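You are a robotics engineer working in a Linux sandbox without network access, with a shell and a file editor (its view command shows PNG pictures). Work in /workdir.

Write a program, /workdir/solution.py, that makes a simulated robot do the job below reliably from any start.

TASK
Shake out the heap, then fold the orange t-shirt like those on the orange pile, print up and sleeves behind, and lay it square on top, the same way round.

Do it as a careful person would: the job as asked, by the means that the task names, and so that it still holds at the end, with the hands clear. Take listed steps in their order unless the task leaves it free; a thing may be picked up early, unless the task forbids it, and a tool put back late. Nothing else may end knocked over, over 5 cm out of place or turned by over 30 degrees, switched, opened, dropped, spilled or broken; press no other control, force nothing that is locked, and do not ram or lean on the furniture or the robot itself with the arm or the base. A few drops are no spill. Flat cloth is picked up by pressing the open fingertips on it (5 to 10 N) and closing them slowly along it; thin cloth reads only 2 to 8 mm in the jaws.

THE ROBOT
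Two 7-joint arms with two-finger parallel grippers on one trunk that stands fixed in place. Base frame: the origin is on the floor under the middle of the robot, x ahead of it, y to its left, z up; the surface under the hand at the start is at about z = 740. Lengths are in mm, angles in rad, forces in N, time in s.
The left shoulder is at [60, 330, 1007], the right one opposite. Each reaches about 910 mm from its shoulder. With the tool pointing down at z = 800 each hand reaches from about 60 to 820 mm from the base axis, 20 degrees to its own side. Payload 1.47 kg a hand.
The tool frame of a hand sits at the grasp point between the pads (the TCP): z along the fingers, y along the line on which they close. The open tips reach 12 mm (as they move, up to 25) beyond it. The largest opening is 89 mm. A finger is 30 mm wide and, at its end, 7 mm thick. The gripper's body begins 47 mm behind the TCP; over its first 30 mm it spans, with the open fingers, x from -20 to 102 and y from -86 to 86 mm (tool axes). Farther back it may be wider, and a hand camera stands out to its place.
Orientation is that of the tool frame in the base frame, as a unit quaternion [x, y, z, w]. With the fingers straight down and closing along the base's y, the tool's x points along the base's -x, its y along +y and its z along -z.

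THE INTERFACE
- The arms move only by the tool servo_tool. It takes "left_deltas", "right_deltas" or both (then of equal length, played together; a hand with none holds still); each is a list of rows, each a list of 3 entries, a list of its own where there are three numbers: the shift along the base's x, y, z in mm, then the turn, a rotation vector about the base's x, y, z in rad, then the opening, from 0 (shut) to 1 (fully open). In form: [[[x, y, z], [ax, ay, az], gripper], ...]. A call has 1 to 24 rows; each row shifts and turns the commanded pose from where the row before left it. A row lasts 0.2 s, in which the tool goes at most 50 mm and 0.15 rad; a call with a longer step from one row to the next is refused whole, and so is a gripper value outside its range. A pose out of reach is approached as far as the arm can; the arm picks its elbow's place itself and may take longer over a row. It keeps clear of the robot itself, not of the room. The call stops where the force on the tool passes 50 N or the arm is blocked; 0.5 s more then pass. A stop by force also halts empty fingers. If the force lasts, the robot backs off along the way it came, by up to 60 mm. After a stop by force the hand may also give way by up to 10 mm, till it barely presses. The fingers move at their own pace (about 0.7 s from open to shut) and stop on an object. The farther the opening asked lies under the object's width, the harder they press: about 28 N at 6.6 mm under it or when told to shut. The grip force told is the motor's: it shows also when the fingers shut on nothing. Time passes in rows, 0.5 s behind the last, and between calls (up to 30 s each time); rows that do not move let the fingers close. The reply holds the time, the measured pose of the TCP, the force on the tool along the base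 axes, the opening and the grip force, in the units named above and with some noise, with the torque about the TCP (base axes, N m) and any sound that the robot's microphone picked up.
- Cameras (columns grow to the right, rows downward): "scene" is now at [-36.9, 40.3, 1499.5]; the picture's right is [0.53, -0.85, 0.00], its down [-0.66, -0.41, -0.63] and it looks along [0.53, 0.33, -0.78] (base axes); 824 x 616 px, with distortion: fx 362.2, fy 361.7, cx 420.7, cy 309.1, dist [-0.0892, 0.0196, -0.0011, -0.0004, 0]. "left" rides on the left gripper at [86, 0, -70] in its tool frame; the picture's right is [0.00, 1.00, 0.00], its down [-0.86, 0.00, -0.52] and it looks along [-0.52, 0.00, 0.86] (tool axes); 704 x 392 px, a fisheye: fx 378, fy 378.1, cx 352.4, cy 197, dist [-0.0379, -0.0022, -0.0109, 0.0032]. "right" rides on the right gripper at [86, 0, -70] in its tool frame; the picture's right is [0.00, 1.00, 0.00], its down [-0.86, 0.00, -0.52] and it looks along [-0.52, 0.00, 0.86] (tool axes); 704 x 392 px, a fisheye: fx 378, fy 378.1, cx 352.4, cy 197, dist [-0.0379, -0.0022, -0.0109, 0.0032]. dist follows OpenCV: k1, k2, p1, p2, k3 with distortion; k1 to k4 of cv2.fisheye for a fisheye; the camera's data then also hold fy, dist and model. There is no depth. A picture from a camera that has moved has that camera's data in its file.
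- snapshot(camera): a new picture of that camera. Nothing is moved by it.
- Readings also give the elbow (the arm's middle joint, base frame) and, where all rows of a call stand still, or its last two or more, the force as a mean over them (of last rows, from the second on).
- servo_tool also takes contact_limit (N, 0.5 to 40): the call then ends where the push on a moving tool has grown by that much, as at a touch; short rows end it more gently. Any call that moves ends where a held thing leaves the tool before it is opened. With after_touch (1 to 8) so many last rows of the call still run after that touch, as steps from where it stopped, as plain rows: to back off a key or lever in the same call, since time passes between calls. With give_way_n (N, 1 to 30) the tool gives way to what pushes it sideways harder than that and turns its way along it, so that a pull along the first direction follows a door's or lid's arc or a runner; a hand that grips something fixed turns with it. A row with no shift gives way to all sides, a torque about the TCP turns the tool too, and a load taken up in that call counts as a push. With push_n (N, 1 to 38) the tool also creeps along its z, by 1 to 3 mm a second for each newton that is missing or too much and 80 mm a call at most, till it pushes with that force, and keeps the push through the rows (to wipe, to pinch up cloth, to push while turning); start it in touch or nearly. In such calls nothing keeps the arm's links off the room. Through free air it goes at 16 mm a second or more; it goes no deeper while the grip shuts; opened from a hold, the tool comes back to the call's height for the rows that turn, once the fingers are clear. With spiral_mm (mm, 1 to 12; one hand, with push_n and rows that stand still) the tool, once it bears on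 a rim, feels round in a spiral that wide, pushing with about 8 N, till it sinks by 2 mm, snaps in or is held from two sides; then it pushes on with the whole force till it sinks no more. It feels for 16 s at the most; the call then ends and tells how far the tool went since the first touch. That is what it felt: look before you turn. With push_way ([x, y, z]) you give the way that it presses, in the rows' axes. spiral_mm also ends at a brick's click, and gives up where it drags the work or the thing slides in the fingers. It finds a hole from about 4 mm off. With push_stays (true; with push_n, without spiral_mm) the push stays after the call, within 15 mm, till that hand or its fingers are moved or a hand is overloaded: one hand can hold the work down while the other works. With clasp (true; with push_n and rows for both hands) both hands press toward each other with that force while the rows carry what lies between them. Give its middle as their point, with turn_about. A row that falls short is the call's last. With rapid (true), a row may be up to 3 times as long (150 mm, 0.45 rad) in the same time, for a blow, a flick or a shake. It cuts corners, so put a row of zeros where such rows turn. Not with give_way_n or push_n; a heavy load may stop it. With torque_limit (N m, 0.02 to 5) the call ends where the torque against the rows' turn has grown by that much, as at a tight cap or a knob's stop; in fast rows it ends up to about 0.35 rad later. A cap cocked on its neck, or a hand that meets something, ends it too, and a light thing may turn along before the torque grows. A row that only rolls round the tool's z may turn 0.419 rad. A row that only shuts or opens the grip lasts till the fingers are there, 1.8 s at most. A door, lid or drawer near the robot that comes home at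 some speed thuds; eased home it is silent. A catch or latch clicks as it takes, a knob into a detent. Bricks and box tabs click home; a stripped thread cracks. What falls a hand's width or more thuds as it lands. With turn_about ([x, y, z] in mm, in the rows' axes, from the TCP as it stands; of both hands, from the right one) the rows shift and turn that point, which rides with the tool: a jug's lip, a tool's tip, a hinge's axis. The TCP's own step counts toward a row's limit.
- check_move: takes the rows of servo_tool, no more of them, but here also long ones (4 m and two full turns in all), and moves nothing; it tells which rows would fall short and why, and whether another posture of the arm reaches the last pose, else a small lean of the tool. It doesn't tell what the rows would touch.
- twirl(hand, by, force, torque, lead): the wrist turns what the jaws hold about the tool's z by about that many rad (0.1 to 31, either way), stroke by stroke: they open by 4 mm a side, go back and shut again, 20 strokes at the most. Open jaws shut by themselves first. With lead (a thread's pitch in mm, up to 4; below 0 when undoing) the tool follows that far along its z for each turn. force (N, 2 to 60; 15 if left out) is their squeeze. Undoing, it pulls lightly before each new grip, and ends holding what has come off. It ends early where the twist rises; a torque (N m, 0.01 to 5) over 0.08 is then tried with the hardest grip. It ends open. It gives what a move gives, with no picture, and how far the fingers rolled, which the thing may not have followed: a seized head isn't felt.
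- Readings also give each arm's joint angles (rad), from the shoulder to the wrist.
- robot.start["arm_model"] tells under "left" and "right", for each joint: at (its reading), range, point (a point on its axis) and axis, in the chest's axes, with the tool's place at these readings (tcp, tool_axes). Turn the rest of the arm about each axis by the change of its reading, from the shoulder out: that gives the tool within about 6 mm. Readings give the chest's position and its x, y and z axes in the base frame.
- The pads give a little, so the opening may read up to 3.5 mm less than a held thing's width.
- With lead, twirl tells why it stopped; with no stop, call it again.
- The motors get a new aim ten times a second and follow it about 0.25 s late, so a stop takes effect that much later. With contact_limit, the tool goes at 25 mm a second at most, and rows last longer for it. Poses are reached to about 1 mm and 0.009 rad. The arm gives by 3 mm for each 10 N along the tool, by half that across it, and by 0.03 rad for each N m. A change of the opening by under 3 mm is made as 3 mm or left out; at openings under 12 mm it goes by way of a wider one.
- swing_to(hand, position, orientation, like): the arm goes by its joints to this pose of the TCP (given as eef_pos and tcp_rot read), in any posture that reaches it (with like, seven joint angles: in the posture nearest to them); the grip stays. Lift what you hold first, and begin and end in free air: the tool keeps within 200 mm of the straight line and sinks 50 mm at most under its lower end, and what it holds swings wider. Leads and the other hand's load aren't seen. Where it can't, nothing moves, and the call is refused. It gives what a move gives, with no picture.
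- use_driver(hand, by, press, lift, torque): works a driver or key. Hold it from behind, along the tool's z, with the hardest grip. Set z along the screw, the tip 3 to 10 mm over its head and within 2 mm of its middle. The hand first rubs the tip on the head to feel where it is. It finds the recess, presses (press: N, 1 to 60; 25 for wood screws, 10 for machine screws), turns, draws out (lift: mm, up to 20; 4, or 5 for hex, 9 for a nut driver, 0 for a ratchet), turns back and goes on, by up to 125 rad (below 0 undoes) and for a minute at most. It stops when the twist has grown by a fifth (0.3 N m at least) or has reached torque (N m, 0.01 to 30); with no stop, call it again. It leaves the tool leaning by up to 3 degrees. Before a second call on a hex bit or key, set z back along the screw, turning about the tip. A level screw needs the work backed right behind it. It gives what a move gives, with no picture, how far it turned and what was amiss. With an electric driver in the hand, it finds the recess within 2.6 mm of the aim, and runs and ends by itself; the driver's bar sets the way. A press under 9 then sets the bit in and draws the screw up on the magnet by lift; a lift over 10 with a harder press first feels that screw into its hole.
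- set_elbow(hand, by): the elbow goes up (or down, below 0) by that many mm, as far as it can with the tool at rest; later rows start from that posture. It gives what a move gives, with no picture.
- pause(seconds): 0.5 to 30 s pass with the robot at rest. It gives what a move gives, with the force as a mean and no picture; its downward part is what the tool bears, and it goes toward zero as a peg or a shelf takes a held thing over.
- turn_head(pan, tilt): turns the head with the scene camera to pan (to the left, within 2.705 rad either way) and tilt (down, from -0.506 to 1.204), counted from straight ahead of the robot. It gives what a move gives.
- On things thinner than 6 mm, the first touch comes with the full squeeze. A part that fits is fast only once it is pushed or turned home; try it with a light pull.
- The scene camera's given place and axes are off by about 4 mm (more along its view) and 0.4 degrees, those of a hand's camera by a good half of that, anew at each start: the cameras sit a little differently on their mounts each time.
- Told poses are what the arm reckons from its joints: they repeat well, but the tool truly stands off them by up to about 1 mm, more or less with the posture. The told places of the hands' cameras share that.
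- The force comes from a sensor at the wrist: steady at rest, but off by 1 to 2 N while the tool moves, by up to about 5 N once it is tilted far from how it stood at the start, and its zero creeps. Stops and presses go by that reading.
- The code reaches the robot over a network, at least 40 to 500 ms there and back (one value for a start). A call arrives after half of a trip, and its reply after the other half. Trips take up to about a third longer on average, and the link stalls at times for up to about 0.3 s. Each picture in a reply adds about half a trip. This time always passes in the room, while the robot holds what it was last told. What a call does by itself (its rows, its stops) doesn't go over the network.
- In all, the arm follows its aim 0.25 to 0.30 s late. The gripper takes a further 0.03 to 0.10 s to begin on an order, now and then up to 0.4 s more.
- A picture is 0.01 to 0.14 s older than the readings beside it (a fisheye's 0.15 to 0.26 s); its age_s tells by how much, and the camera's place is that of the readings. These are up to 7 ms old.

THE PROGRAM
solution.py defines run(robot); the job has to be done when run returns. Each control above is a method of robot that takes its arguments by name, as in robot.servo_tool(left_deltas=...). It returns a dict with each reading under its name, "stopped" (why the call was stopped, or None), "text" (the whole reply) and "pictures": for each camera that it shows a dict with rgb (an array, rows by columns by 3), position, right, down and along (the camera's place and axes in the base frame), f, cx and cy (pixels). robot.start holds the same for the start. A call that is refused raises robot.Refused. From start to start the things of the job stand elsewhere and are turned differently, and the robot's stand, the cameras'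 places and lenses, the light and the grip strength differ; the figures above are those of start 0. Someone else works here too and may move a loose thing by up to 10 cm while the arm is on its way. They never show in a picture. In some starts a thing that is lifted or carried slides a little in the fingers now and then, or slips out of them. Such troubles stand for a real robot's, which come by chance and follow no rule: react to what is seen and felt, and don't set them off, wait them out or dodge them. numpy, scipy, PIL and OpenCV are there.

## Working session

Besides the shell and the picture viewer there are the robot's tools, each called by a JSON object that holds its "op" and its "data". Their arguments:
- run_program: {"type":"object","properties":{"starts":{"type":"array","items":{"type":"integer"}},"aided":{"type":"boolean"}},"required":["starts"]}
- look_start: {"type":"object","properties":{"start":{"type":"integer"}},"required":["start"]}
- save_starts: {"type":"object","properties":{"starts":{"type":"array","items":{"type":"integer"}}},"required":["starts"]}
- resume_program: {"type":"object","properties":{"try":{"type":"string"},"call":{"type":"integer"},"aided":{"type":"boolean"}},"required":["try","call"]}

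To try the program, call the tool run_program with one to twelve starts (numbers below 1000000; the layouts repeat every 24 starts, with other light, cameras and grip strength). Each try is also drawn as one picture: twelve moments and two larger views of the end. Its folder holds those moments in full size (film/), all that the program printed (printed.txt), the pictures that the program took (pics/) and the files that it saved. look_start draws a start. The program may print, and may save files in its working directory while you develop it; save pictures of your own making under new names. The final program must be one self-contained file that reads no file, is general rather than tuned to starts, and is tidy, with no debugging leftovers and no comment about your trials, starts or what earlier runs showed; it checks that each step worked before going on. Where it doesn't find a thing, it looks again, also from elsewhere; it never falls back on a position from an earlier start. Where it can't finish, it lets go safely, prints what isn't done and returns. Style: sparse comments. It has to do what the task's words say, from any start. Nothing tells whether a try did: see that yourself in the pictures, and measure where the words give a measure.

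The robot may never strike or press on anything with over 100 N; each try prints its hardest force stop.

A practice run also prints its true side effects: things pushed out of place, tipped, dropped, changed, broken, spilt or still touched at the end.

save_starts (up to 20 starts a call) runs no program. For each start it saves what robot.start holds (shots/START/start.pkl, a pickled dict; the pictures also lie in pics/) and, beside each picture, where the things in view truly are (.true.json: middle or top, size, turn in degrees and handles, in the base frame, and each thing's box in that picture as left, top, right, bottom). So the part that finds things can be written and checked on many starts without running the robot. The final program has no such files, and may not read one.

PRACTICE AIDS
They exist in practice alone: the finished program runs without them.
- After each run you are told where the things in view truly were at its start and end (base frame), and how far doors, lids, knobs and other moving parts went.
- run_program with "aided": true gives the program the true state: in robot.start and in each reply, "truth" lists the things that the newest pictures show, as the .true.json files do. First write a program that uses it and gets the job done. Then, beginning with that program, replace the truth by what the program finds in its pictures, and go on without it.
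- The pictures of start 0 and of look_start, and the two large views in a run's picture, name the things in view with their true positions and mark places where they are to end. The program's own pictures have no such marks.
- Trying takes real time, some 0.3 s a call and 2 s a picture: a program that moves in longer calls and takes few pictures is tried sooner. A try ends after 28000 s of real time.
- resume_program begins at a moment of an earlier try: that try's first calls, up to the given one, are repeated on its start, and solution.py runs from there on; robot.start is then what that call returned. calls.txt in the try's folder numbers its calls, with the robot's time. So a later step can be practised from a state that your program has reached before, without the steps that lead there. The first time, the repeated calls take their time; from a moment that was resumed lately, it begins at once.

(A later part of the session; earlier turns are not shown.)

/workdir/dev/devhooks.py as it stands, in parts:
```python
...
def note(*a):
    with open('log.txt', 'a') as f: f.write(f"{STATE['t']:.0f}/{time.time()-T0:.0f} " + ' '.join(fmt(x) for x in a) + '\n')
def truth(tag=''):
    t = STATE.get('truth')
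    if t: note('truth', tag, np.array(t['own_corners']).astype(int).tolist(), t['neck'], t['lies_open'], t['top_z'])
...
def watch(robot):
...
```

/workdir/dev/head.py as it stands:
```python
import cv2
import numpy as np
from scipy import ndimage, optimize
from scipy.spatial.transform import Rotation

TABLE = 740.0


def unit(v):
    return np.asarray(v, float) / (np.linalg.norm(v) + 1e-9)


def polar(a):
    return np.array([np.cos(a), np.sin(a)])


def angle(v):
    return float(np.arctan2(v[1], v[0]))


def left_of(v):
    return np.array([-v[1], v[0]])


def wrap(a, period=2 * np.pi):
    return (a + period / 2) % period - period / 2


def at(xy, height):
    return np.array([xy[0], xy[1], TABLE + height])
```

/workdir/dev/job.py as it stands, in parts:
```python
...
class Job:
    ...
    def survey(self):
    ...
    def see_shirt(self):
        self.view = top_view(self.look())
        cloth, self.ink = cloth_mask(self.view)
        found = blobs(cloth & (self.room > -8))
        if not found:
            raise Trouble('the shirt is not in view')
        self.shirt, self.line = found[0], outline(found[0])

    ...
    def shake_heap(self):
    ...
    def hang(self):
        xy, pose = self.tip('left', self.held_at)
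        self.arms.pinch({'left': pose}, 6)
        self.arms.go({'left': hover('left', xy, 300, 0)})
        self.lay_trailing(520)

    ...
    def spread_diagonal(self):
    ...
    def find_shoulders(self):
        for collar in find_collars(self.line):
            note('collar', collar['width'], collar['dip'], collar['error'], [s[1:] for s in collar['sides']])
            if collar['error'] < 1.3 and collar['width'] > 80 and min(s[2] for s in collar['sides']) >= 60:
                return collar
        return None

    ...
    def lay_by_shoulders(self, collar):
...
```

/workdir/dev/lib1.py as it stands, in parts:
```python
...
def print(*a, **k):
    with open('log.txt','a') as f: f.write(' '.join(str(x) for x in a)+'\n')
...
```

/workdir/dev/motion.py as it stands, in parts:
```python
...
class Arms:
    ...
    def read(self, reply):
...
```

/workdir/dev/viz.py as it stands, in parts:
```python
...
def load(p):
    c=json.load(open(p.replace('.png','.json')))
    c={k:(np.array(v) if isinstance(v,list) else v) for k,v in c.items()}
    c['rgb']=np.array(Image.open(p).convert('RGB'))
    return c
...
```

```bash
cd /workdir/dev; cat vision.py job.py devhooks.py mk.sh; tail -40 ../solution.py
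```

```text
MM = 1.5
ORIGIN = np.array([60.0, -330.0])
GRID = np.stack(np.meshgrid(np.arange(660), np.arange(860)), -1) * MM + ORIGIN


def disc(mm):
    n = 2 * int(round(mm / MM)) + 1
    return cv2.getStructuringElement(cv2.MORPH_ELLIPSE, (n, n))


def morph(mask, op, mm):
    return cv2.morphologyEx(mask.astype(np.uint8), op, disc(mm)) > 0


def sample(image, points):
    px = (np.asarray(points, float) - ORIGIN) / MM
    return ndimage.map_coordinates(image, [px[..., 1], px[..., 0]], order=1, mode='nearest')


def project(picture, points):
    """Pixels of base-frame points in a hand camera's fisheye picture."""
    d = points - picture['position']
    x, y, z = (d @ np.asarray(picture[k]) for k in ('right', 'down', 'along'))
    r = np.hypot(x, y) + 1e-9
    t = np.arctan2(r, z)
    scale = np.minimum(t, 1.3) * np.polyval([*picture['dist'][::-1], 1], np.minimum(t, 1.3) ** 2) / r
    return picture['f'] * x * scale + picture['cx'], picture['fy'] * y * scale + picture['cy']


def top_view(pictures, height=5.0):
    """The pictures blended into one view from above of the plane at that height."""
    points = np.dstack([GRID, np.full(GRID.shape[:2], TABLE + height)])
    total, weights = 0.0, 0.0
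    for picture in pictures:
        u, v = (c.astype(np.float32) for c in project(picture, points))
        rows, cols = picture['rgb'].shape[:2]
        usable = np.zeros((rows, cols), np.uint8)
        usable[4:int(0.58 * rows), 35:-35] = 1
        usable[4:-4, int(0.36 * cols):int(0.64 * cols)] = 1
        weight = cv2.remap(cv2.distanceTransform(usable, cv2.DIST_L2, 3), u, v, cv2.INTER_LINEAR)
        weight = weight[..., None] ** 4
        total = total + weight * cv2.remap(picture['rgb'], u, v, cv2.INTER_CUBIC)
        weights = weights + weight
    return (total / (weights + 1e-6)).astype(np.float32)


def redness(view):
    soft = cv2.GaussianBlur(view, (0, 0), 1.0)
    return (soft[..., 0] - soft[..., 1]) / (soft[..., 0] + soft[..., 1] + 8)


def cloth_mask(view):
    """Orange cloth with its print, and the print's dark ink alone."""
    red = redness(view)
    light = cv2.GaussianBlur(view[..., 0], (0, 0), 1.0)
    lit = light > 0.4 * np.percentile(light[light > 0], 80)
    wood = np.median(red[lit])
    orange = np.median(red[lit & (red > wood + 0.7 * (np.percentile(red[lit], 99) - wood))])
    cloth = morph(red > wood + 0.55 * (orange - wood), cv2.MORPH_OPEN, 3)
    dark = (light > 0) & (light < 0.55 * np.median(light[cloth & lit])) & ~cloth
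    blue = cv2.GaussianBlur(view[..., 2], (0, 0), 1.5)
    ink = morph(dark & (blue > 0.45 * light), cv2.MORPH_OPEN, 3) & morph(cloth, cv2.MORPH_CLOSE, 45)
    return ndimage.binary_fill_holes(morph(cloth | ink, cv2.MORPH_CLOSE, 2)), ink


def blobs(mask, least=12000):
    labels, n = ndimage.label(mask)
    sizes = np.bincount(labels.ravel())[1:] * MM ** 2
    return [labels == k + 1 for k in np.argsort(-sizes) if sizes[k] > least]


def outline(mask, step=2.0):
    """The mask's edge, anticlockwise from above, at even steps."""
    contours, _ = cv2.findContours(mask.astype(np.uint8), cv2.RETR_EXTERNAL, cv2.CHAIN_APPROX_NONE)
    line = max(contours, key=len)[:, 0] * MM + ORIGIN
    if cv2.contourArea(line.astype(np.float32), True) < 0:
        line = line[::-1]
    line = ndimage.gaussian_filter1d(line, 1.0, axis=0, mode='wrap')
    line = np.vstack([line, line[:1]])
    run = np.append(0, np.cumsum(np.linalg.norm(np.diff(line, axis=0), axis=1)))
    even = np.arange(0, run[-1], step)
    return np.stack([np.interp(even, run, line[:, k]) for k in (0, 1)], 1)


def bends(line, reach):
    """How far the outline turns outward at each point, in rad."""
    before, after = line - np.roll(line, reach, 0), np.roll(line, -reach, 0) - line
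    return wrap(np.arctan2(after[:, 1], after[:, 0]) - np.arctan2(before[:, 1], before[:, 0]))


def corners(line, reach=6, least=0.5):
    bend = bends(line, reach)
    return np.flatnonzero((bend == ndimage.maximum_filter1d(bend, 2 * reach + 1, mode='wrap')) & (bend > least))


def seams(view):
    """Depth of thin dark lines, as a share of the brightness round them."""
    light = np.log(cv2.GaussianBlur(view[..., 0] + view[..., 1], (0, 0), 1.0) + 5)
    return cv2.morphologyEx(light, cv2.MORPH_BLACKHAT, disc(6))


def find_collars(line):
    """Notches in the outline that are shaped like the neck opening, best first."""
    found, n, tips = [], len(line), corners(line)
    for i in tips:
        for j in tips:
            span = (j - i) % n
            width = np.linalg.norm(line[j] - line[i])
            if not (70 < width < 122 and 2 * span < 1.35 * width + 10):
                continue
            across = unit(line[j] - line[i])
            frame = np.array([across, left_of(across)])
            middle = (line[i] + line[j]) / 2
            u, v = frame @ (line[np.arange(i, i + span + 1) % n] - middle).T
            arc = 1 - np.abs(2 * u / width) ** 2.6
            dip = (arc @ v) / (arc @ arc)
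            error = np.sqrt(np.mean((v - dip * arc) ** 2))
            if not (6 < dip < 28 and error < 3.2):
                continue
            sides = []
            for start, way in ((i, -1), (j, 1)):
                edge = line[(start + way * np.arange(8, 48)) % n]
                first = frame @ unit(edge[16] - edge[0])
                slope = np.arctan2(first[1], way * first[0])
                off = np.abs((edge - edge[0]) @ left_of(first @ frame))
                bad = np.flatnonzero(off > 4 + 0.25 * np.maximum(0, 2 * np.arange(40) - 32))
                straight = 16 + 2 * (bad[0] if len(bad) else 40)
                sides.append((edge[-1], slope, straight if 0.05 < slope < 0.95 else 0))
            found.append(dict(middle=middle, frame=frame, width=width, dip=dip, error=error, sides=sides))
    return sorted(found, key=lambda c: c['error'] - 0.03 * sum(s[2] for s in c['sides']))


def neckline_depth(view, collar):
    """Strength of the front's deep neck seam below the collar; the back has none there."""
    lines = seams(view)
    t = np.linspace(0.5, np.pi - 0.5, 30)
    return max(np.percentile(sample(lines, collar['middle'] + np.stack(
        [shift + half * np.cos(t), deep * np.sin(t)], 1) @ collar['frame']), 35)
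        for half in np.arange(48, 70, 3) for deep in np.arange(52, 82, 2) for shift in (-4, 0, 4))


def run_around(flags, index):
    """First and last index of the run of true flags round the index."""
    labels, _ = ndimage.label(flags)
    where = np.flatnonzero(labels == labels[index])
    return where[0], where[-1]


def free_table(view, cloth, shirt):
    """The bare bench top round the shirt, and the x of its near and far edges."""
    soft = cv2.GaussianBlur(view, (0, 0), 2.0)
    red, light = redness(soft), soft[..., 1]
    yellow = (soft[..., 1] - soft[..., 2]) / (soft[..., 1] + soft[..., 2] + 8)
    ring = morph(shirt, cv2.MORPH_DILATE, 90) & ~morph(cloth, cv2.MORPH_DILATE, 15) & (light > 0)
    wood_red, wood_yellow, wood_light = (np.median(a[ring]) for a in (red, yellow, light))
    tinted = red > wood_red + 0.22 * (np.median(red[shirt]) - wood_red)
    bare = (yellow > 0.62 * wood_yellow) & (light > 0.5 * wood_light) & ~tinted | shirt
    row, col = (int(c) for c in ndimage.center_of_mass(shirt))
    near, far = run_around(bare[max(0, row - 130):row + 130].mean(0) > 0.55, col)
    right, left = run_around(bare[:, near:far].mean(1) > 0.35, row)
    free = np.zeros_like(bare)
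    free[right:left, near:far] = True
    things = morph(tinted & ~morph(shirt, cv2.MORPH_DILATE, 12), cv2.MORPH_OPEN, 6)
    for thing in blobs(things, 3000):
        if not (thing & morph(shirt, cv2.MORPH_DILATE, 16)).any() or (thing & cloth).any():
            free &= ~thing
    return free, GRID[0, near, 0], GRID[0, far, 0]


# The flat shirt's outline: across from its middle line, and down from the collar's tips.
HALF = np.array([[0, 10], [50, 0], [135, 38], [240, 100], [195, 185], [160, 172], [160, 415]], float)
SHIRT = np.vstack([HALF, HALF[:0:-1] * [-1, 1]])


class Job:
    def __init__(self, robot):
        self.robot = robot
        self.arms = Arms(robot)
        self.centre = np.array([470.0, 400.0])

    def look(self, xy=None, height=560.0):
        """Two pictures from one place over xy, which between them see past the fingers."""
        xy = self.centre if xy is None else xy
        rest = make_pose('right', [300, -200, 1050], 0.6, PINCH)
        pictures = []
        for lean in (0.56, 0.16):
            pose = np.array([*at(xy, height), 0, lean, 0, 1])
            pose[:3] -= rotation(pose).apply([86, 0, -70])
            while stretch('left', pose[:3], pose[4:6]) > REACH:
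                pose[:3] -= 10 * unit(pose[:3] - SHOULDER['left'])
            self.arms.go({'left': [pose, pose], 'right': [rest, rest]}, step=100, rapid=True)
            pictures.append(self.robot.snapshot(camera='left')['pictures']['left'])
        return pictures

    def survey(self):
        self.view = top_view(self.look())
        cloth, _ = cloth_mask(self.view)
        found = blobs(cloth)
        shirt = max(found[:2], key=lambda b: GRID[b][:, 1].mean())
        free, self.near, self.far = free_table(self.view, cloth, shirt)
        self.room = (ndimage.distance_transform_edt(free) - ndimage.distance_transform_edt(~free)) * MM
        band = np.flatnonzero((self.room > 0)[:, int((self.near + 180 - ORIGIN[0]) / MM)])
        row = int(ndimage.center_of_mass(shirt)[0])
        rows = free[:, int((self.near + 20 - ORIGIN[0]) / MM):int((self.near + 420 - ORIGIN[0]) / MM)].all(1)
        self.right, self.left = (GRID[k, 0, 1] for k in run_around(rows, row))
        self.centre = np.array([(self.near + self.far) / 2 - 20, (self.left + self.right) / 2])
        self.shirt, self.line = shirt, outline(shirt)
        note('survey', self.near, self.far, self.right, self.left)

    def see_shirt(self):
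        self.view = top_view(self.look())
        cloth, self.ink = cloth_mask(self.view)
        found = blobs(cloth & (self.room > -8))
        if not found:
            raise Trouble('the shirt is not in view')
        self.shirt, self.line = found[0], outline(found[0])

    def lay_trailing(self, height):
        """Lay down what hangs from the left hand so that its lowest tip trails on the right."""
        heading = self.arms.pose['left'][3]
        end = np.array([self.near + 190, min(self.left - 30, self.right + 620)])
        start = end - [0, 1.2 * height]
        self.arms.go({'left': [hover('left', start, height, 0), hover('left', start + [0, 15], height, 0)]})
        self.arms.go({'left': [hover('left', end - [0, 25], 20, 0), hover('left', end, 10, 0)]}, step=42)
        self.arms.release(['left'], (0, 20))
        self.held_at = end

    def shake_heap(self):
        xy = GRID[self.shirt].mean(0)
        grip = hover('left', xy, 45, 0, 0.5)
        self.arms.go({'left': [changed(grip, (0, 0, 110)), grip]})
        self.arms.go({'left': changed(grip, opening=0)})
        if not self.arms.holds('left'):
            raise Trouble('the heap was missed')
        self.arms.go({'left': hover('left', xy, 400, 0)})
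        high = self.arms.pose['left'].copy()
        low = changed(high, (0, 0, -80))
        self.arms.go({'left': [low, low, high, high, low, low, high, high]}, step=140, rapid=True)
        self.lay_trailing(380)

    def tip(self, hand, away_from, inset=14):
        """A pinch on the point of the outline that is farthest from a place."""
        k = np.argmax(np.linalg.norm(self.line - away_from, axis=1))
        around = self.line[np.arange(k - 15, k + 16) % len(self.line)]
        inward = unit(around.mean(0) - self.line[k])
        xy = self.line[k] + inset * inward
        return xy, pinch_pose(hand, xy, angle(inward))

    def hang(self):
        xy, pose = self.tip('left', self.held_at)
        self.arms.pinch({'left': pose}, 6)
        self.arms.go({'left': hover('left', xy, 300, 0)})
        self.lay_trailing(520)

    def carry(self, middle, across, width, gap, turns):
        """Poses of the two hands, `width` apart along the angle `across` from right to left."""
        return {hand: hover(hand, middle + side * width / 2 * polar(across), gap, across + turns[hand])
                for hand, side in zip(HANDS, (1, -1))}

    def glide(self, *stations, **options):
        return self.arms.go({hand: [poses[hand] for poses in stations] for hand in HANDS}, **options)

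    def pinch_two(self, points, poses, thickness):
        if any(pose is None for pose in poses.values()):
            raise Trouble('the cloth is out of reach')
        self.arms.pinch(poses, thickness)
        span = points['left'] - points['right']
        turns = {hand: poses[hand][3] - angle(span) for hand in HANDS}
        return (points['left'] + points['right']) / 2, angle(span), np.linalg.norm(span), turns

    def spread_diagonal(self):
        points, poses = {}, {}
        points['right'], poses['right'] = self.tip('right', self.held_at)
        points['left'], poses['left'] = self.tip('left', points['right'])
        middle, across, width, turns = self.pinch_two(points, poses, 6)
        start = np.array([self.near + 20, self.right + 50 + width / 2])
        end = start + [360, 0]
        square = {hand: -np.pi / 2 * (hand == 'left') for hand in HANDS}
        self.glide(self.carry(middle, across, width, 120, turns), self.carry(start, np.pi / 2, width, 330, turns))
        note('diagonal', width, self.arms.force('left'))
        self.glide(self.carry(end - [25, 0], np.pi / 2, width, 25, turns), self.carry(end, np.pi / 2, width, 10, turns), step=42)
        self.arms.release(HANDS, (15, 0))
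        self.held_at = end + [0, width / 2]

    def find_shoulders(self):
        for collar in find_collars(self.line):
            note('collar', collar['width'], collar['dip'], collar['error'], [s[1:] for s in collar['sides']])
            if collar['error'] < 1.3 and collar['width'] > 80 and min(s[2] for s in collar['sides']) >= 60:
                return collar
        return None

    def plan_flat(self, collar_near, width):
        """Where on the free table the shirt can be laid by two hands: collar's middle and way to the hem."""
        best = (-1e9, None, None)
        edge = np.vstack([np.linspace(a, b, 4, endpoint=False) for a, b in zip(SHIRT, np.roll(SHIRT, -1, 0))])
        for way in np.radians(np.arange(-45, 46, 7.5)) + (0 if collar_near else np.pi):
            down = polar(way)
            across = left_of(down) * (1 if collar_near else -1)
            xs, ys = np.meshgrid(np.arange(self.near, self.far, 10), np.arange(self.right, self.left, 10))
            tops = np.stack([xs.ravel(), ys.ravel()], 1)
            room = sample(self.room, tops[:, None] + edge @ np.array([across, down])).min(1)
            for top, margin in zip(tops[room > -15], room[room > -15]):
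                right = top - across * width / 2
                ends = [at(right + 35 * down, 30), at(right + 400 * down, 330)]
                slack = min(REACH - stretch('right', p, polar(outward('right', p)) * t) for p, t in zip(ends, (0.75, 1.1)))
                score = min(margin, 35) + 2 * min(slack, 0) + 0.1 * min(slack, 60) - 3 * abs(np.sin(way))
                if score > best[0]:
                    best = (score, top, down)
        note('plan', best)
        return best[1:]

    def lay_by_shoulders(self, collar):
        across, down = collar['frame']
        strength = neckline_depth(self.view, collar)
        face_up = strength > 0.04 or (self.ink & self.shirt).sum() * MM ** 2 > 2500
        note('face', strength, (self.ink & self.shirt).sum() * MM ** 2, face_up)
        spots = []
        for side, (end, slope, _) in zip((-1, 1), collar['sides']):
            along = unit(end - collar['middle'] - side * across * collar['width'] / 2)
            spots.append(end - 5 * along + 14 * left_of(along) * side)
        spots.sort(key=lambda p: -(p @ polar(1.1)))
        points = dict(zip(HANDS, spots))
        poses = {hand: pinch_pose(hand, points[hand], angle(down)) for hand in HANDS}
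        middle, span, width, turns = self.pinch_two(points, poses, 4)
        # The side that faces away from the body on the table is the one that lay on top.
        top_faces_far = down @ polar(span - np.pi / 2) < 0
        top_faces_far = not top_faces_far
        collar_near = top_faces_far != face_up
        top, way = self.plan_flat(collar_near, width)
        heading = angle(way) + (np.pi / 2 if collar_near else -np.pi / 2)
        heading = np.pi / 2 + wrap(heading - np.pi / 2)
        end = top + 45 * way
        station = lambda d, gap: self.carry(end + d * way, heading, width - 4, gap, turns)
        first = 400 if collar_near else 430
        self.glide(self.carry(middle, span, width, 150, turns), station(first, 410), step=45)
        self.robot.snapshot(camera='scene')
        note('shoulders', width, self.arms.force('left'), collar_near)
        miss = self.glide(station(first - 60, 370), station(25, 25), station(0, 8), step=42)
        note('miss', miss)
        self.arms.release(HANDS, -15 * way)
        self.held_at = end


import os, time, pickle
np.set_printoptions(suppress=True, precision=2, linewidth=200)
T0 = time.time(); STATE = {'t': 0}
START = int(os.getcwd().split('start')[-1].split('_')[0])
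def fmt(a):
    if isinstance(a, (float, np.floating)): return f'{a:.3g}' if abs(a) < 100 else f'{a:.0f}'
    if isinstance(a, (list, tuple)): return '[' + ' '.join(fmt(x) for x in a) + ']'
    return str(a)
def note(*a):
    with open('log.txt', 'a') as f: f.write(f"{STATE['t']:.0f}/{time.time()-T0:.0f} " + ' '.join(fmt(x) for x in a) + '\n')
def truth(tag=''):
    t = STATE.get('truth')
    if t: note('truth', tag, np.array(t['own_corners']).astype(int).tolist(), t['neck'], t['lies_open'], t['top_z'])
_read = Arms.read
def read(self, r):
    STATE['t'] = r['time']
    with open('calls.log', 'a') as f:
        f.write(f"{r['time']} {time.time()-T0:.0f} " + ' '.join(f"| {h[0]} {np.round(r[h+'_eef_pos']).astype(int)} F {r[h+'_wrist_force']} w {r[h+'_gripper_width']} g {r[h+'_gripper_force']}" for h in HANDS) + f" {r['stopped'] or ''}\n")
    _read(self, r)
Arms.read = read
_top_view = top_view
def top_view(pictures, *a, **k):
    v = _top_view(pictures, *a, **k)
    STATE['n'] = STATE.get('n', 0) + 1
    cv2.imwrite(f"view{STATE['n']:02d}.png", np.clip(v, 0, 255).astype(np.uint8)[..., ::-1])
    note('view', STATE['n'])
    return v
def watch(robot):
    snap = robot.snapshot
    def snapshot(**k):
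        r = snap(**k)
        for t in r.get('truth') or []:
            if t['name'] == 'orange t-shirt': STATE['truth'] = t
        return r
    robot.snapshot = snapshot


#!/bin/bash
cd /workdir/dev; cat head.py motion.py vision.py job.py devhooks.py - > /workdir/solution.py; python3 -m py_compile /workdir/solution.py
        f.write(f"{r['time']} {time.time()-T0:.0f} " + ' '.join(f"| {h[0]} {np.round(r[h+'_eef_pos']).astype(int)} F {r[h+'_wrist_force']} w {r[h+'_gripper_width']} g {r[h+'_gripper_force']}" for h in HANDS) + f" {r['stopped'] or ''}\n")
    _read(self, r)
Arms.read = read
_top_view = top_view
def top_view(pictures, *a, **k):
    v = _top_view(pictures, *a, **k)
    STATE['n'] = STATE.get('n', 0) + 1
    cv2.imwrite(f"view{STATE['n']:02d}.png", np.clip(v, 0, 255).astype(np.uint8)[..., ::-1])
    note('view', STATE['n'])
    return v
def watch(robot):
    snap = robot.snapshot
    def snapshot(**k):
        r = snap(**k)
        for t in r.get('truth') or []:
            if t['name'] == 'orange t-shirt': STATE['truth'] = t
        return r
    robot.snapshot = snapshot


def run(robot):
    watch(robot)
    job=Job(robot)
    job.survey()
    job.shake_heap()
    last='heap'; n=0
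    for k in range(5):
        job.see_shirt(); truth(last)
        if last=='shoulders' or k==4: break
        try:
            collar=job.find_shoulders()
            if last=='diagonal' and collar:
                last='shoulders'; job.lay_by_shoulders(collar)
            elif last=='hang':
                last='diagonal'; job.spread_diagonal()
            elif k<2:
                last='hang'; job.hang()
            else: break
        except Trouble as e:
            note('TROUBLE',e); break
```

View /workdir/start0/pics/000_scene.png

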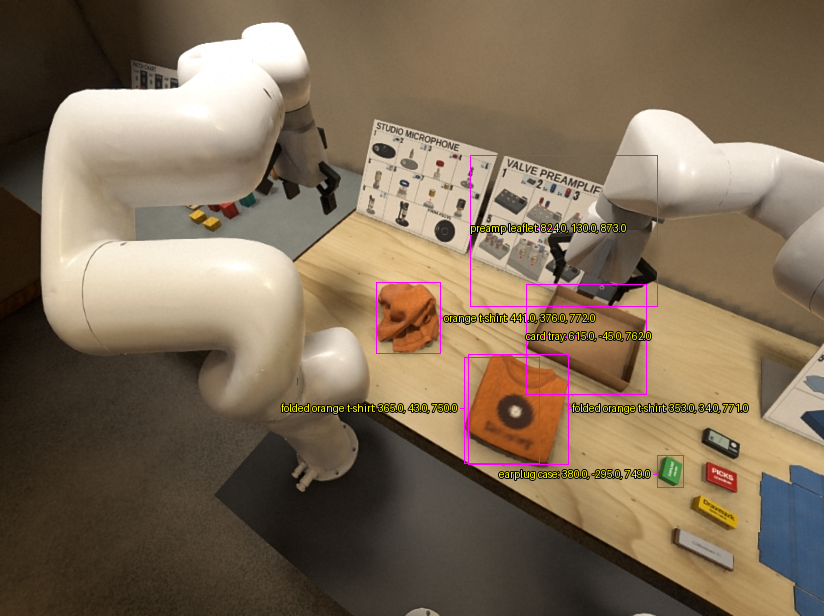

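```bash
cd /workdir/dev; cat viz.py vv.py; ls ../runs; ls ../runs/006_start0 ../runs/006_start0/film; python3 -c "
import json;print(json.dumps(json.load(open('/workdir/shots/0/pics/000_scene.true.json')))[:3000])" || ls ../shots/0/*
```

```text
import numpy as np, cv2, json, pickle
from PIL import Image
def load(p):
    c=json.load(open(p.replace('.png','.json')))
    c={k:(np.array(v) if isinstance(v,list) else v) for k,v in c.items()}
    c['rgb']=np.array(Image.open(p).convert('RGB'))
    return c
def project(c,P):
    d=np.asarray(P,float)-c['position']
    x,y,z=d@c['right'],d@c['down'],d@c['along']
    k=c['dist']
    if c['model']=='fisheye':
        r=np.hypot(x,y)+1e-9; t=np.arctan2(r,z); t2=t*t
        s=t*(1+t2*(k[0]+t2*(k[1]+t2*(k[2]+t2*k[3]))))/r
        u,v=x*s,y*s; ok=t<1.25
    else:
        ok=z>1; z=np.maximum(z,1); x,y=x/z,y/z; r2=x*x+y*y
        s=1+r2*(k[0]+r2*(k[1]+r2*k[4]))
        u=x*s+2*k[2]*x*y+k[3]*(r2+2*x*x); v=y*s+k[2]*(r2+2*y*y)+2*k[3]*x*y
        ok&=r2<4
    return np.stack([np.where(ok,c['f']*u+c['cx'],-99),np.where(ok,c['fy']*v+c['cy'],-99)],-1)
def top(c,z=742,x=(100,950),y=(-350,950),s=1.0,grid=True):
    X,Y=np.meshgrid(np.arange(x[1],x[0],-s),np.arange(y[1],y[0],-s),indexing='ij')
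    uv=project(c,np.stack([X,Y,np.full_like(X,z,dtype=float)],-1)).astype(np.float32)
    im=cv2.remap(c['rgb'],uv[...,0],uv[...,1],cv2.INTER_CUBIC)
    if grid:
        for gx in range(int(np.ceil(x[0]/100))*100,int(x[1]),100):
            r=int((x[1]-gx)/s); im[r:r+1,::3]=(0,255,255); cv2.putText(im,str(gx),(2,r-2),0,0.4,(0,255,255),1)
        for gy in range(int(np.ceil(y[0]/100))*100,int(y[1]),100):
            r=int((y[1]-gy)/s); im[::3,r:r+1]=(0,255,255); cv2.putText(im,str(gy),(r+2,12),0,0.4,(0,255,255),1)
    return im
def sheet(ims,cols,path,labels=None,scale=1.0):
    ims=[np.array(Image.open(i).convert('RGB')) if isinstance(i,str) else i for i in ims]
    ims=[cv2.resize(i,None,fx=scale,fy=scale,interpolation=cv2.INTER_AREA) if scale!=1 else i for i in ims]
    h=max(i.shape[0] for i in ims); w=max(i.shape[1] for i in ims)
    out=np.zeros((h*((len(ims)+cols-1)//cols),w*cols,3),np.uint8)
    for k,i in enumerate(ims):
        r,c=divmod(k,cols); out[r*h:r*h+i.shape[0],c*w:c*w+i.shape[1]]=i
        if labels: cv2.putText(out,str(labels[k]),(c*w+4,r*h+16),0,0.5,(255,255,0),1,cv2.LINE_AA)
    Image.fromarray(out).save(path)
import glob,re,os
def pics(run,cam): return sorted(glob.glob(f'/workdir/runs/{run}/pics/*_{cam}.png'))
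from viz import load, pics, sheet, Image, glob, os, re, json, pickle
exec(open('/workdir/dev/head.py').read()); exec(open('/workdir/dev/vision.py').read())
np.set_printoptions(suppress=True, precision=2, linewidth=200)
def px(p): return np.round((np.asarray(p)-ORIGIN)/MM).astype(np.int32)
def draw(view, lines=(), pts=(), centre=None, size=(560,700), gain=1.0):
    im=np.clip(view*gain,0,255).astype(np.uint8).copy()
    for l,c in lines: cv2.polylines(im,[px(l)],True,c,1)
    for p,c in pts: cv2.circle(im,tuple(int(a) for a in px(p)),4,c,1)
    if centre is not None:
        im=cv2.copyMakeBorder(im,300,300,300,300,cv2.BORDER_CONSTANT)
        c=px(centre)+300; a,b=int(size[0]/MM/2),int(size[1]/MM/2)
        im=im[c[1]-b:c[1]+b,c[0]-a:c[0]+a]
    return np.ascontiguousarray(im.transpose(1,0,2)[::-1,::-1])
002_start1
004_start0
005_start0
005_start1
005_start2
005_start3
005_start4
005_start5
006_start0
006_start1
006_start10
006_start11
006_start12
006_start15
006_start2
006_start3
006_start6
006_start7
006_start8
006_start9
007_start1
../runs/006_start0:
calls.txt
film
film.png
pics
printed.txt
solution.py

../runs/006_start0/film:
00_0s.png
01_13s.png
02_18s.png
03_30s.png
04_37s.png
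05_44s.png
06_51s.png
07_61s.png
08_67s.png
09_82s.png
10_86s.png
11_98s.png
{"time_s": 0.0, "things": [{"name": "orange t-shirt", "centre": [441.0, 376.0, 772.0], "corners": [[334.0, 396.0, 745.0], [397.0, 281.0, 760.0], [533.0, 365.0, 747.0], [516.0, 471.0, 744.0]], "top_z": 846.0, "own_corners": [[438.0, 438.0, 742.0], [438.0, 389.0, 741.0], [345.0, 344.0, 741.0], [512.0, 424.0, 741.0]], "lies_open": 0.2, "neck": [420.0, 288.0, 744.0], "box": [376, 282, 440, 353]}, {"name": "folded orange t-shirt", "centre": [353.0, 34.0, 771.0], "size": [189.0, 229.0, 21.0], "yaw": -83.0, "tilt": 0, "foot_top_z": [761.0, 782.0], "box": [468, 354, 568, 464]}, {"name": "folded orange t-shirt", "centre": [365.0, 43.0, 750.0], "size": [189.0, 229.0, 21.0], "yaw": -85.0, "tilt": 0, "foot_top_z": [738.0, 762.0], "box": [464, 357, 539, 463]}, {"name": "card tray", "centre": [615.0, -45.0, 762.0], "size": [240.0, 210.0, 45.0], "yaw": -90.0, "tilt": 0, "foot_top_z": [740.0, 785.0], "box": [526, 284, 646, 394]}, {"name": "preamp leaflet", "centre": [824.0, 130.0, 873.0], "size": [420.0, 193.0, 265.0], "yaw": -90.0, "tilt": 0, "foot_top_z": [740.0, 1005.0], "box": [470, 155, 657, 306]}, {"name": "earplug case", "centre": [380.0, -295.0, 749.0], "size": [48.0, 34.0, 19.0], "yaw": -2.0, "tilt": 0, "foot_top_z": [740.0, 759.0], "box": [657, 455, 683, 487]}]}
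```

```bash
cd /workdir/dev; python3 - <<'E'
s=open('job.py').read()
s=s.replace("strength > 0.04","strength > 0.028")
s=s.replace("""        top_faces_far = down @ polar(span - np.pi / 2) < 0
        top_faces_far = not top_faces_far
""","""        top_faces_far = down @ polar(span - np.pi / 2) > 0
""")
open('job.py','w').write(s)
E
./mk.sh <<'E'
def run(robot):
    watch(robot)
    job=Job(robot)
    job.survey()
    job.shake_heap()
    last='heap'; n=0
    for k in range(5):
        job.see_shirt(); truth(last)
        if last=='shoulders' or k==4: break
        try:
            collar=job.find_shoulders()
            if last=='diagonal' and collar:
                last='shoulders'; job.lay_by_shoulders(collar)
            elif last=='hang':
                last='diagonal'; job.spread_diagonal()
            elif k<2:
                last='hang'; job.hang()
            else: break
        except Trouble as e:
            note('TROUBLE',e); break
E
```

```text
(no output)
```

{"op": "run_program", "data": {"starts": [0,1,2,3,6,7,8,9,10,11,12,15], "aided": true}}

```text
start 0: the program ran to its end; ended at 37 s after 28 calls; force stops 0; side effects: none; picture: runs/008_start0/film.png
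truly, at the start (base frame, mm): orange t-shirt middle [441.0, 376.0, 772.0], its own corners (two of the hem, then the upper outer ends) [[438.0, 438.0, 742.0], [438.0, 389.0, 741.0], [345.0, 344.0, 741.0], [512.0, 424.0, 741.0]], the middle of its top edge [420.0, 288.0, 744.0], 20% lying open; folded orange t-shirt middle [353.0, 34.0, 771.0], turned -83.0 degrees; folded orange t-shirt middle [365.0, 43.0, 750.0], turned -85.0 degrees; card tray middle [615.0, -45.0, 762.0], turned -90.0 degrees; preamp leaflet middle [824.0, 130.0, 873.0], turned -90.0 degrees; earplug case middle [380.0, -295.0, 749.0], turned -2.0 degrees
truly, at the end (base frame, mm): orange t-shirt middle [441.0, 376.0, 772.0], its own corners (two of the hem, then the upper outer ends) [[438.0, 438.0, 742.0], [438.0, 389.0, 741.0], [345.0, 344.0, 741.0], [512.0, 424.0, 741.0]], the middle of its top edge [420.0, 288.0, 744.0], 20% lying open; earplug case middle [380.0, -295.0, 749.0], turned -2.0 degrees; harmonica middle [265.0, -375.0, 749.0], turned -87.0 degrees; valve carton middle [340.0, -385.0, 752.0], turned -94.0 degrees; folded orange t-shirt middle [353.0, 34.0, 771.0], turned -83.0 degrees; pick tin middle [418.0, -390.0, 749.0], turned -85.0 degrees; folded orange t-shirt middle [365.0, 43.0, 750.0], turned -85.0 degrees; guitar tuner middle [497.0, -385.0, 748.0], turned -93.0 degrees; blue box inner wall middle [390.0, -501.0, 741.0], turned to -0.0 degrees (shut 90.0, open 0.0)
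truly, parts that move: blue box inner wall turns from 90 (shut) to 0 (open) degrees: -0 at the start, -0 to -0 on the way, -0 at the end

start 1: the program ran to its end; ended at 39 s after 28 calls; force stops 0; side effects: none; picture: runs/008_start1/film.png
truly, at the start (base frame, mm): orange t-shirt middle [419.0, 384.0, 772.0], its own corners (two of the hem, then the upper outer ends) [[422.0, 322.0, 742.0], [421.0, 371.0, 741.0], [515.0, 416.0, 741.0], [348.0, 337.0, 741.0]], the middle of its top edge [440.0, 473.0, 744.0], 20% lying open; folded orange t-shirt middle [356.0, 15.0, 771.0], turned -94.0 degrees; folded orange t-shirt middle [366.0, 14.0, 750.0], turned -97.0 degrees; card tray middle [615.0, -45.0, 762.0], turned -90.0 degrees
truly, at the end (base frame, mm): orange t-shirt middle [419.0, 384.0, 772.0], its own corners (two of the hem, then the upper outer ends) [[422.0, 322.0, 742.0], [421.0, 371.0, 741.0], [515.0, 416.0, 741.0], [348.0, 337.0, 741.0]], the middle of its top edge [440.0, 473.0, 744.0], 20% lying open; earplug case middle [380.0, -295.0, 749.0], turned -2.0 degrees; harmonica middle [265.0, -375.0, 749.0], turned -87.0 degrees; valve carton middle [340.0, -385.0, 752.0], turned -94.0 degrees; folded orange t-shirt middle [356.0, 15.0, 771.0], turned -94.0 degrees; pick tin middle [418.0, -390.0, 749.0], turned -85.0 degrees; folded orange t-shirt middle [366.0, 14.0, 750.0], turned -97.0 degrees; guitar tuner middle [497.0, -385.0, 748.0], turned -93.0 degrees; blue box inner wall middle [390.0, -501.0, 741.0], turned to -0.0 degrees (shut 90.0, open 0.0)
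truly, parts that move: blue box inner wall turns from 90 (shut) to 0 (open) degrees: -0 at the start, -0 to -0 on the way, -0 at the end

start 2: the program ran to its end; ended at 31 s after 28 calls; force stops 0; side effects: none; picture: runs/008_start2/film.png
truly, at the start (base frame, mm): orange t-shirt middle [469.0, 434.0, 772.0], its own corners (two of the hem, then the upper outer ends) [[472.0, 372.0, 742.0], [472.0, 421.0, 741.0], [565.0, 466.0, 741.0], [398.0, 386.0, 741.0]], the middle of its top edge [490.0, 522.0, 744.0], 20% lying open; folded orange t-shirt middle [387.0, 42.0, 771.0], turned -88.0 degrees; folded orange t-shirt middle [398.0, 47.0, 750.0], turned -90.0 degrees; card tray middle [660.0, 10.0, 762.0], turned -88.0 degrees; earplug case middle [430.0, -245.0, 749.0], turned -2.0 degrees
truly, at the end (base frame, mm): orange t-shirt middle [469.0, 434.0, 772.0], its own corners (two of the hem, then the upper outer ends) [[472.0, 372.0, 742.0], [472.0, 421.0, 741.0], [565.0, 466.0, 741.0], [398.0, 386.0, 741.0]], the middle of its top edge [490.0, 522.0, 744.0], 20% lying open; harmonica middle [315.0, -325.0, 749.0], turned -87.0 degrees; earplug case middle [430.0, -245.0, 749.0], turned -2.0 degrees; valve carton middle [390.0, -335.0, 752.0], turned -94.0 degrees; pick tin middle [468.0, -340.0, 749.0], turned -85.0 degrees; folded orange t-shirt middle [387.0, 42.0, 771.0], turned -88.0 degrees; folded orange t-shirt middle [398.0, 47.0, 750.0], turned -90.0 degrees; guitar tuner middle [547.0, -335.0, 748.0], turned -93.0 degrees; blue box inner wall middle [440.0, -451.0, 741.0], turned to -0.0 degrees (shut 90.0, open 0.0); blue box right front ear middle [317.0, -511.0, 741.0], turned to -0.0 degrees (shut 90.0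, open 0.0); blue box wall top middle [440.0, -480.0, 741.0], turned to -0.0 degrees (shut 90.0, open 0.0)
truly, parts that move: blue box inner wall turns from 90 (shut) to 0 (open) degrees: -0 at the start, -0 to -0 on the way, -0 at the end; blue box right front ear turns from 90 (shut) to 0 (open) degrees: -0 at the start, -0 to -0 on the way, -0 at the end; blue box wall top turns from 90 (shut) to 0 (open) degrees: -0 at the start, -0 to -0 on the way, -0 at the end

start 3: the program ran to its end; ended at 104 s after 47 calls; force stops 0; side effects: none; picture: runs/008_start3/film.png
truly, at the start (base frame, mm): orange t-shirt middle [569.0, 334.0, 772.0], its own corners (two of the hem, then the upper outer ends) [[572.0, 272.0, 742.0], [571.0, 321.0, 741.0], [665.0, 366.0, 741.0], [498.0, 287.0, 741.0]], the middle of its top edge [590.0, 423.0, 744.0], 20% lying open; folded orange t-shirt middle [512.0, -80.0, 771.0], turned -88.0 degrees; folded orange t-shirt middle [522.0, -76.0, 750.0], turned -91.0 degrees
truly, at the end (base frame, mm): orange t-shirt middle [557.0, 269.0, 745.0], its own corners (two of the hem, then the upper outer ends) [[780.0, 407.0, 744.0], [772.0, 115.0, 749.0], [466.0, 61.0, 748.0], [474.0, 488.0, 751.0]], the middle of its top edge [368.0, 266.0, 742.0], 90% lying open; folded orange t-shirt middle [512.0, -80.0, 771.0], turned -88.0 degrees; folded orange t-shirt middle [522.0, -76.0, 750.0], turned -91.0 degrees; harmonica middle [415.0, -425.0, 749.0], turned -87.0 degrees; earplug case middle [530.0, -345.0, 749.0], turned -2.0 degrees; valve carton middle [490.0, -435.0, 752.0], turned -94.0 degrees

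start 6: the program ran to its end; ended at 37 s after 28 calls; force stops 0; side effects: none; picture: runs/008_start6/film.png
truly, at the start (base frame, mm): orange t-shirt middle [519.0, 434.0, 772.0], its own corners (two of the hem, then the upper outer ends) [[522.0, 372.0, 742.0], [521.0, 421.0, 741.0], [615.0, 466.0, 741.0], [448.0, 387.0, 741.0]], the middle of its top edge [540.0, 523.0, 744.0], 20% lying open; folded orange t-shirt middle [442.0, 63.0, 771.0], turned -82.0 degrees; folded orange t-shirt middle [454.0, 73.0, 750.0], turned -85.0 degrees; earplug case middle [480.0, -245.0, 749.0], turned -2.0 degrees; card tray middle [712.0, -8.0, 762.0], turned -89.0 degrees
truly, at the end (base frame, mm): orange t-shirt middle [519.0, 434.0, 772.0], its own corners (two of the hem, then the upper outer ends) [[522.0, 372.0, 742.0], [521.0, 421.0, 741.0], [615.0, 466.0, 741.0], [448.0, 387.0, 741.0]], the middle of its top edge [540.0, 523.0, 744.0], 20% lying open; harmonica middle [365.0, -325.0, 749.0], turned -87.0 degrees; earplug case middle [480.0, -245.0, 749.0], turned -2.0 degrees; valve carton middle [440.0, -335.0, 752.0], turned -94.0 degrees; pick tin middle [518.0, -340.0, 749.0], turned -85.0 degrees; folded orange t-shirt middle [442.0, 63.0, 771.0], turned -82.0 degrees; folded orange t-shirt middle [454.0, 73.0, 750.0], turned -85.0 degrees; blue box inner wall middle [490.0, -451.0, 741.0], turned to -0.0 degrees (shut 90.0, open 0.0); blue box right front ear middle [367.0, -511.0, 741.0], turned to -0.0 degrees (shut 90.0, open 0.0); guitar tuner middle [597.0, -335.0, 748.0], turned -93.0 degrees
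truly, parts that move: blue box inner wall turns from 90 (shut) to 0 (open) degrees: -0 at the start, -0 to -0 on the way, -0 at the end; blue box right front ear turns from 90 (shut) to 0 (open) degrees: -0 at the start, -0 to -0 on the way, -0 at the end

start 7: the program crashed; ended at 30 s after 25 calls; force stops 0; side effects: none; picture: runs/008_start7/film.png
truly, at the start (base frame, mm): orange t-shirt middle [469.0, 434.0, 772.0], its own corners (two of the hem, then the upper outer ends) [[472.0, 372.0, 742.0], [471.0, 421.0, 741.0], [565.0, 466.0, 741.0], [398.0, 387.0, 741.0]], the middle of its top edge [490.0, 523.0, 744.0], 20% lying open; folded orange t-shirt middle [404.0, 36.0, 771.0], turned -96.0 degrees; folded orange t-shirt middle [413.0, 34.0, 750.0], turned -98.0 degrees; card tray middle [665.0, 5.0, 762.0], turned -90.0 degrees; earplug case middle [430.0, -245.0, 749.0], turned -2.0 degrees
truly, at the end (base frame, mm): orange t-shirt middle [469.0, 434.0, 772.0], its own corners (two of the hem, then the upper outer ends) [[472.0, 372.0, 742.0], [471.0, 421.0, 741.0], [565.0, 466.0, 741.0], [398.0, 387.0, 741.0]], the middle of its top edge [490.0, 523.0, 744.0], 20% lying open; harmonica middle [315.0, -325.0, 749.0], turned -87.0 degrees; earplug case middle [430.0, -245.0, 749.0], turned -2.0 degrees; valve carton middle [390.0, -335.0, 752.0], turned -94.0 degrees; pick tin middle [468.0, -340.0, 749.0], turned -85.0 degrees; folded orange t-shirt middle [404.0, 36.0, 771.0], turned -96.0 degrees; folded orange t-shirt middle [413.0, 34.0, 750.0], turned -98.0 degrees; guitar tuner middle [547.0, -335.0, 748.0], turned -93.0 degrees; blue box inner wall middle [440.0, -451.0, 741.0], turned to -0.0 degrees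 (shut 90.0, open 0.0); blue box right front ear middle [317.0, -511.0, 741.0], turned to -0.0 degrees (shut 90.0, open 0.0); blue box wall top middle [440.0, -480.0, 741.0], turned to -0.0 degrees (shut 90.0, open 0.0)
truly, parts that move: blue box inner wall turns from 90 (shut) to 0 (open) degrees: -0 at the start, -0 to -0 on the way, -0 at the end; blue box right front ear turns from 90 (shut) to 0 (open) degrees: -0 at the start, -0 to -0 on the way, -0 at the end; blue box wall top turns from 90 (shut) to 0 (open) degrees: -0 at the start, -0 to -0 on the way, -0 at the end
Traceback (most recent call last):
  File "solution.py", line 571, in run
    job.see_shirt(); truth(last)
    ~~~~~~~~~~~~~^^
  File "solution.py", line 399, in see_shirt
    raise Trouble('the shirt is not in view')
<run_path>.Trouble: the shirt is not in view

start 8: the program ran to its end; ended at 110 s after 47 calls; force stops 0; side effects: none; picture: runs/008_start8/film.png
truly, at the start (base frame, mm): orange t-shirt middle [469.0, 334.0, 772.0], its own corners (two of the hem, then the upper outer ends) [[472.0, 272.0, 742.0], [471.0, 321.0, 741.0], [565.0, 366.0, 741.0], [398.0, 287.0, 741.0]], the middle of its top edge [490.0, 423.0, 744.0], 20% lying open; folded orange t-shirt middle [391.0, -80.0, 771.0], turned -95.0 degrees; folded orange t-shirt middle [401.0, -81.0, 750.0], turned -98.0 degrees
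truly, at the end (base frame, mm): orange t-shirt middle [474.0, 272.0, 746.0], its own corners (two of the hem, then the upper outer ends) [[697.0, 394.0, 742.0], [687.0, 136.0, 743.0], [414.0, 92.0, 769.0], [403.0, 493.0, 753.0]], the middle of its top edge [291.0, 279.0, 742.0], 86% lying open; folded orange t-shirt middle [391.0, -80.0, 771.0], turned -95.0 degrees; folded orange t-shirt middle [401.0, -81.0, 750.0], turned -98.0 degrees; earplug case middle [430.0, -345.0, 749.0], turned -2.0 degrees; harmonica middle [315.0, -425.0, 749.0], turned -87.0 degrees; valve carton middle [390.0, -435.0, 752.0], turned -94.0 degrees; pick tin middle [468.0, -440.0, 749.0], turned -85.0 degrees

start 9: the program ran to its end; ended at 31 s after 28 calls; force stops 0; side effects: none; picture: runs/008_start9/film.png
truly, at the start (base frame, mm): orange t-shirt middle [419.0, 384.0, 772.0], its own corners (two of the hem, then the upper outer ends) [[422.0, 322.0, 742.0], [421.0, 371.0, 741.0], [515.0, 416.0, 741.0], [348.0, 337.0, 741.0]], the middle of its top edge [440.0, 473.0, 744.0], 20% lying open; folded orange t-shirt middle [335.0, -21.0, 771.0], turned -88.0 degrees; folded orange t-shirt middle [345.0, -17.0, 750.0], turned -91.0 degrees; card tray middle [605.0, -39.0, 762.0], turned -88.0 degrees
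truly, at the end (base frame, mm): orange t-shirt middle [419.0, 384.0, 772.0], its own corners (two of the hem, then the upper outer ends) [[422.0, 322.0, 742.0], [421.0, 371.0, 741.0], [515.0, 416.0, 741.0], [348.0, 337.0, 741.0]], the middle of its top edge [440.0, 473.0, 744.0], 20% lying open; earplug case middle [380.0, -295.0, 749.0], turned -2.0 degrees; folded orange t-shirt middle [335.0, -21.0, 771.0], turned -88.0 degrees; harmonica middle [265.0, -375.0, 749.0], turned -87.0 degrees; valve carton middle [340.0, -385.0, 752.0], turned -94.0 degrees; folded orange t-shirt middle [345.0, -17.0, 750.0], turned -91.0 degrees; pick tin middle [418.0, -390.0, 749.0], turned -85.0 degrees; guitar tuner middle [497.0, -385.0, 748.0], turned -93.0 degrees; blue box inner wall middle [390.0, -501.0, 741.0], turned to -0.0 degrees (shut 90.0, open 0.0)
truly, parts that move: blue box inner wall turns from 90 (shut) to 0 (open) degrees: -0 at the start, -0 to -0 on the way, -0 at the end

start 10: the program ran to its end; ended at 33 s after 28 calls; force stops 0; side effects: none; picture: runs/008_start10/film.png
truly, at the start (base frame, mm): orange t-shirt middle [519.0, 334.0, 772.0], its own corners (two of the hem, then the upper outer ends) [[522.0, 272.0, 742.0], [521.0, 321.0, 741.0], [615.0, 366.0, 741.0], [448.0, 287.0, 741.0]], the middle of its top edge [540.0, 423.0, 744.0], 20% lying open; folded orange t-shirt middle [448.0, -48.0, 771.0], turned -79.0 degrees; folded orange t-shirt middle [458.0, -36.0, 750.0], turned -81.0 degrees; card tray middle [715.0, -95.0, 762.0], turned -90.0 degrees; earplug case middle [480.0, -345.0, 749.0], turned -2.0 degrees
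truly, at the end (base frame, mm): orange t-shirt middle [519.0, 334.0, 772.0], its own corners (two of the hem, then the upper outer ends) [[522.0, 272.0, 742.0], [521.0, 321.0, 741.0], [615.0, 366.0, 741.0], [448.0, 287.0, 741.0]], the middle of its top edge [540.0, 423.0, 744.0], 20% lying open; folded orange t-shirt middle [448.0, -48.0, 771.0], turned -79.0 degrees; folded orange t-shirt middle [458.0, -36.0, 750.0], turned -81.0 degrees; earplug case middle [480.0, -345.0, 749.0], turned -2.0 degrees; harmonica middle [365.0, -425.0, 749.0], turned -87.0 degrees; valve carton middle [440.0, -435.0, 752.0], turned -94.0 degrees; pick tin middle [518.0, -440.0, 749.0], turned -85.0 degrees

start 11: the program crashed; ended at 34 s after 25 calls; force stops 0; side effects: none; picture: runs/008_start11/film.png
truly, at the start (base frame, mm): orange t-shirt middle [419.0, 434.0, 772.0], its own corners (two of the hem, then the upper outer ends) [[422.0, 372.0, 742.0], [421.0, 421.0, 741.0], [515.0, 466.0, 741.0], [348.0, 387.0, 741.0]], the middle of its top edge [440.0, 523.0, 744.0], 20% lying open; folded orange t-shirt middle [355.0, 47.0, 771.0], turned -88.0 degrees; folded orange t-shirt middle [365.0, 52.0, 750.0], turned -91.0 degrees; card tray middle [615.0, 5.0, 762.0], turned -90.0 degrees
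truly, at the end (base frame, mm): orange t-shirt middle [419.0, 434.0, 772.0], its own corners (two of the hem, then the upper outer ends) [[422.0, 372.0, 742.0], [421.0, 421.0, 741.0], [515.0, 466.0, 741.0], [348.0, 387.0, 741.0]], the middle of its top edge [440.0, 523.0, 744.0], 20% lying open; earplug case middle [380.0, -245.0, 749.0], turned -2.0 degrees; harmonica middle [265.0, -325.0, 749.0], turned -87.0 degrees; valve carton middle [340.0, -335.0, 752.0], turned -94.0 degrees; pick tin middle [418.0, -340.0, 749.0], turned -85.0 degrees; folded orange t-shirt middle [355.0, 47.0, 771.0], turned -88.0 degrees; guitar tuner middle [497.0, -335.0, 748.0], turned -93.0 degrees; folded orange t-shirt middle [365.0, 52.0, 750.0], turned -91.0 degrees; blue box inner wall middle [390.0, -451.0, 741.0], turned to -0.0 degrees (shut 90.0, open 0.0); blue box wall top middle [390.0, -480.0, 741.0], turned to -0.0 degrees (shut 90.0, open 0.0); blue box right front ear middle [267.0, -511.0, 741.0], turned to -0.0 degrees (shut 90.0, open 0.0); blue box front wall middle [390.0, -510.0, 741.0], turned to -0.0 degrees (shut 90.0, open 0.0)
truly, parts that move: blue box inner wall turns from 90 (shut) to 0 (open) degrees: -0 at the start, -0 to -0 on the way, -0 at the end; blue box wall top turns from 90 (shut) to 0 (open) degrees: -0 at the start, -0 to -0 on the way, -0 at the end; blue box right front ear turns from 90 (shut) to 0 (open) degrees: -0 at the start, -0 to -0 on the way, -0 at the end; blue box front wall turns from 90 (shut) to 0 (open) degrees: -0 at the start, -0 to -0 on the way, -0 at the end
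Traceback (most recent call last):
  File "solution.py", line 571, in run
    job.see_shirt(); truth(last)
    ~~~~~~~~~~~~~^^
  File "solution.py", line 399, in see_shirt
    raise Trouble('the shirt is not in view')
<run_path>.Trouble: the shirt is not in view

start 12: the program ran to its end; ended at 113 s after 47 calls; force stops 0; side effects: none; picture: runs/008_start12/film.png
truly, at the start (base frame, mm): orange t-shirt middle [541.0, 376.0, 772.0], its own corners (two of the hem, then the upper outer ends) [[538.0, 438.0, 742.0], [538.0, 389.0, 741.0], [445.0, 345.0, 741.0], [612.0, 424.0, 741.0]], the middle of its top edge [520.0, 288.0, 744.0], 20% lying open; folded orange t-shirt middle [432.0, -91.0, 771.0], turned -91.0 degrees; folded orange t-shirt middle [442.0, -89.0, 750.0], turned -94.0 degrees
truly, at the end (base frame, mm): orange t-shirt middle [570.0, 317.0, 746.0], its own corners (two of the hem, then the upper outer ends) [[361.0, 153.0, 743.0], [349.0, 441.0, 742.0], [654.0, 540.0, 749.0], [624.0, 211.0, 759.0]], the middle of its top edge [670.0, 326.0, 748.0], 82% lying open; folded orange t-shirt middle [432.0, -91.0, 771.0], turned -91.0 degrees; folded orange t-shirt middle [442.0, -89.0, 750.0], turned -94.0 degrees; harmonica middle [365.0, -375.0, 749.0], turned -87.0 degrees; earplug case middle [480.0, -295.0, 749.0], turned -2.0 degrees; valve carton middle [440.0, -385.0, 752.0], turned -94.0 degrees; pick tin middle [518.0, -390.0, 749.0], turned -85.0 degrees

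start 15: the program ran to its end; ended at 105 s after 47 calls; force stops 0; side effects: none; picture: runs/008_start15/film.png
truly, at the start (base frame, mm): orange t-shirt middle [541.0, 376.0, 772.0], its own corners (two of the hem, then the upper outer ends) [[538.0, 438.0, 742.0], [538.0, 389.0, 741.0], [445.0, 344.0, 741.0], [612.0, 424.0, 741.0]], the middle of its top edge [520.0, 288.0, 744.0], 20% lying open; folded orange t-shirt middle [451.0, 24.0, 771.0], turned -96.0 degrees; folded orange t-shirt middle [461.0, 22.0, 750.0], turned -98.0 degrees; card tray middle [715.0, -45.0, 762.0], turned -90.0 degrees
truly, at the end (base frame, mm): orange t-shirt middle [572.0, 346.0, 745.0], its own corners (two of the hem, then the upper outer ends) [[344.0, 209.0, 744.0], [369.0, 493.0, 745.0], [645.0, 507.0, 761.0], [616.0, 168.0, 748.0]], the middle of its top edge [735.0, 348.0, 762.0], 86% lying open; harmonica middle [365.0, -375.0, 749.0], turned -87.0 degrees; earplug case middle [480.0, -295.0, 749.0], turned -2.0 degrees; valve carton middle [440.0, -385.0, 752.0], turned -94.0 degrees; folded orange t-shirt middle [451.0, 24.0, 771.0], turned -96.0 degrees; folded orange t-shirt middle [461.0, 22.0, 750.0], turned -98.0 degrees; pick tin middle [518.0, -390.0, 749.0], turned -85.0 degrees
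```

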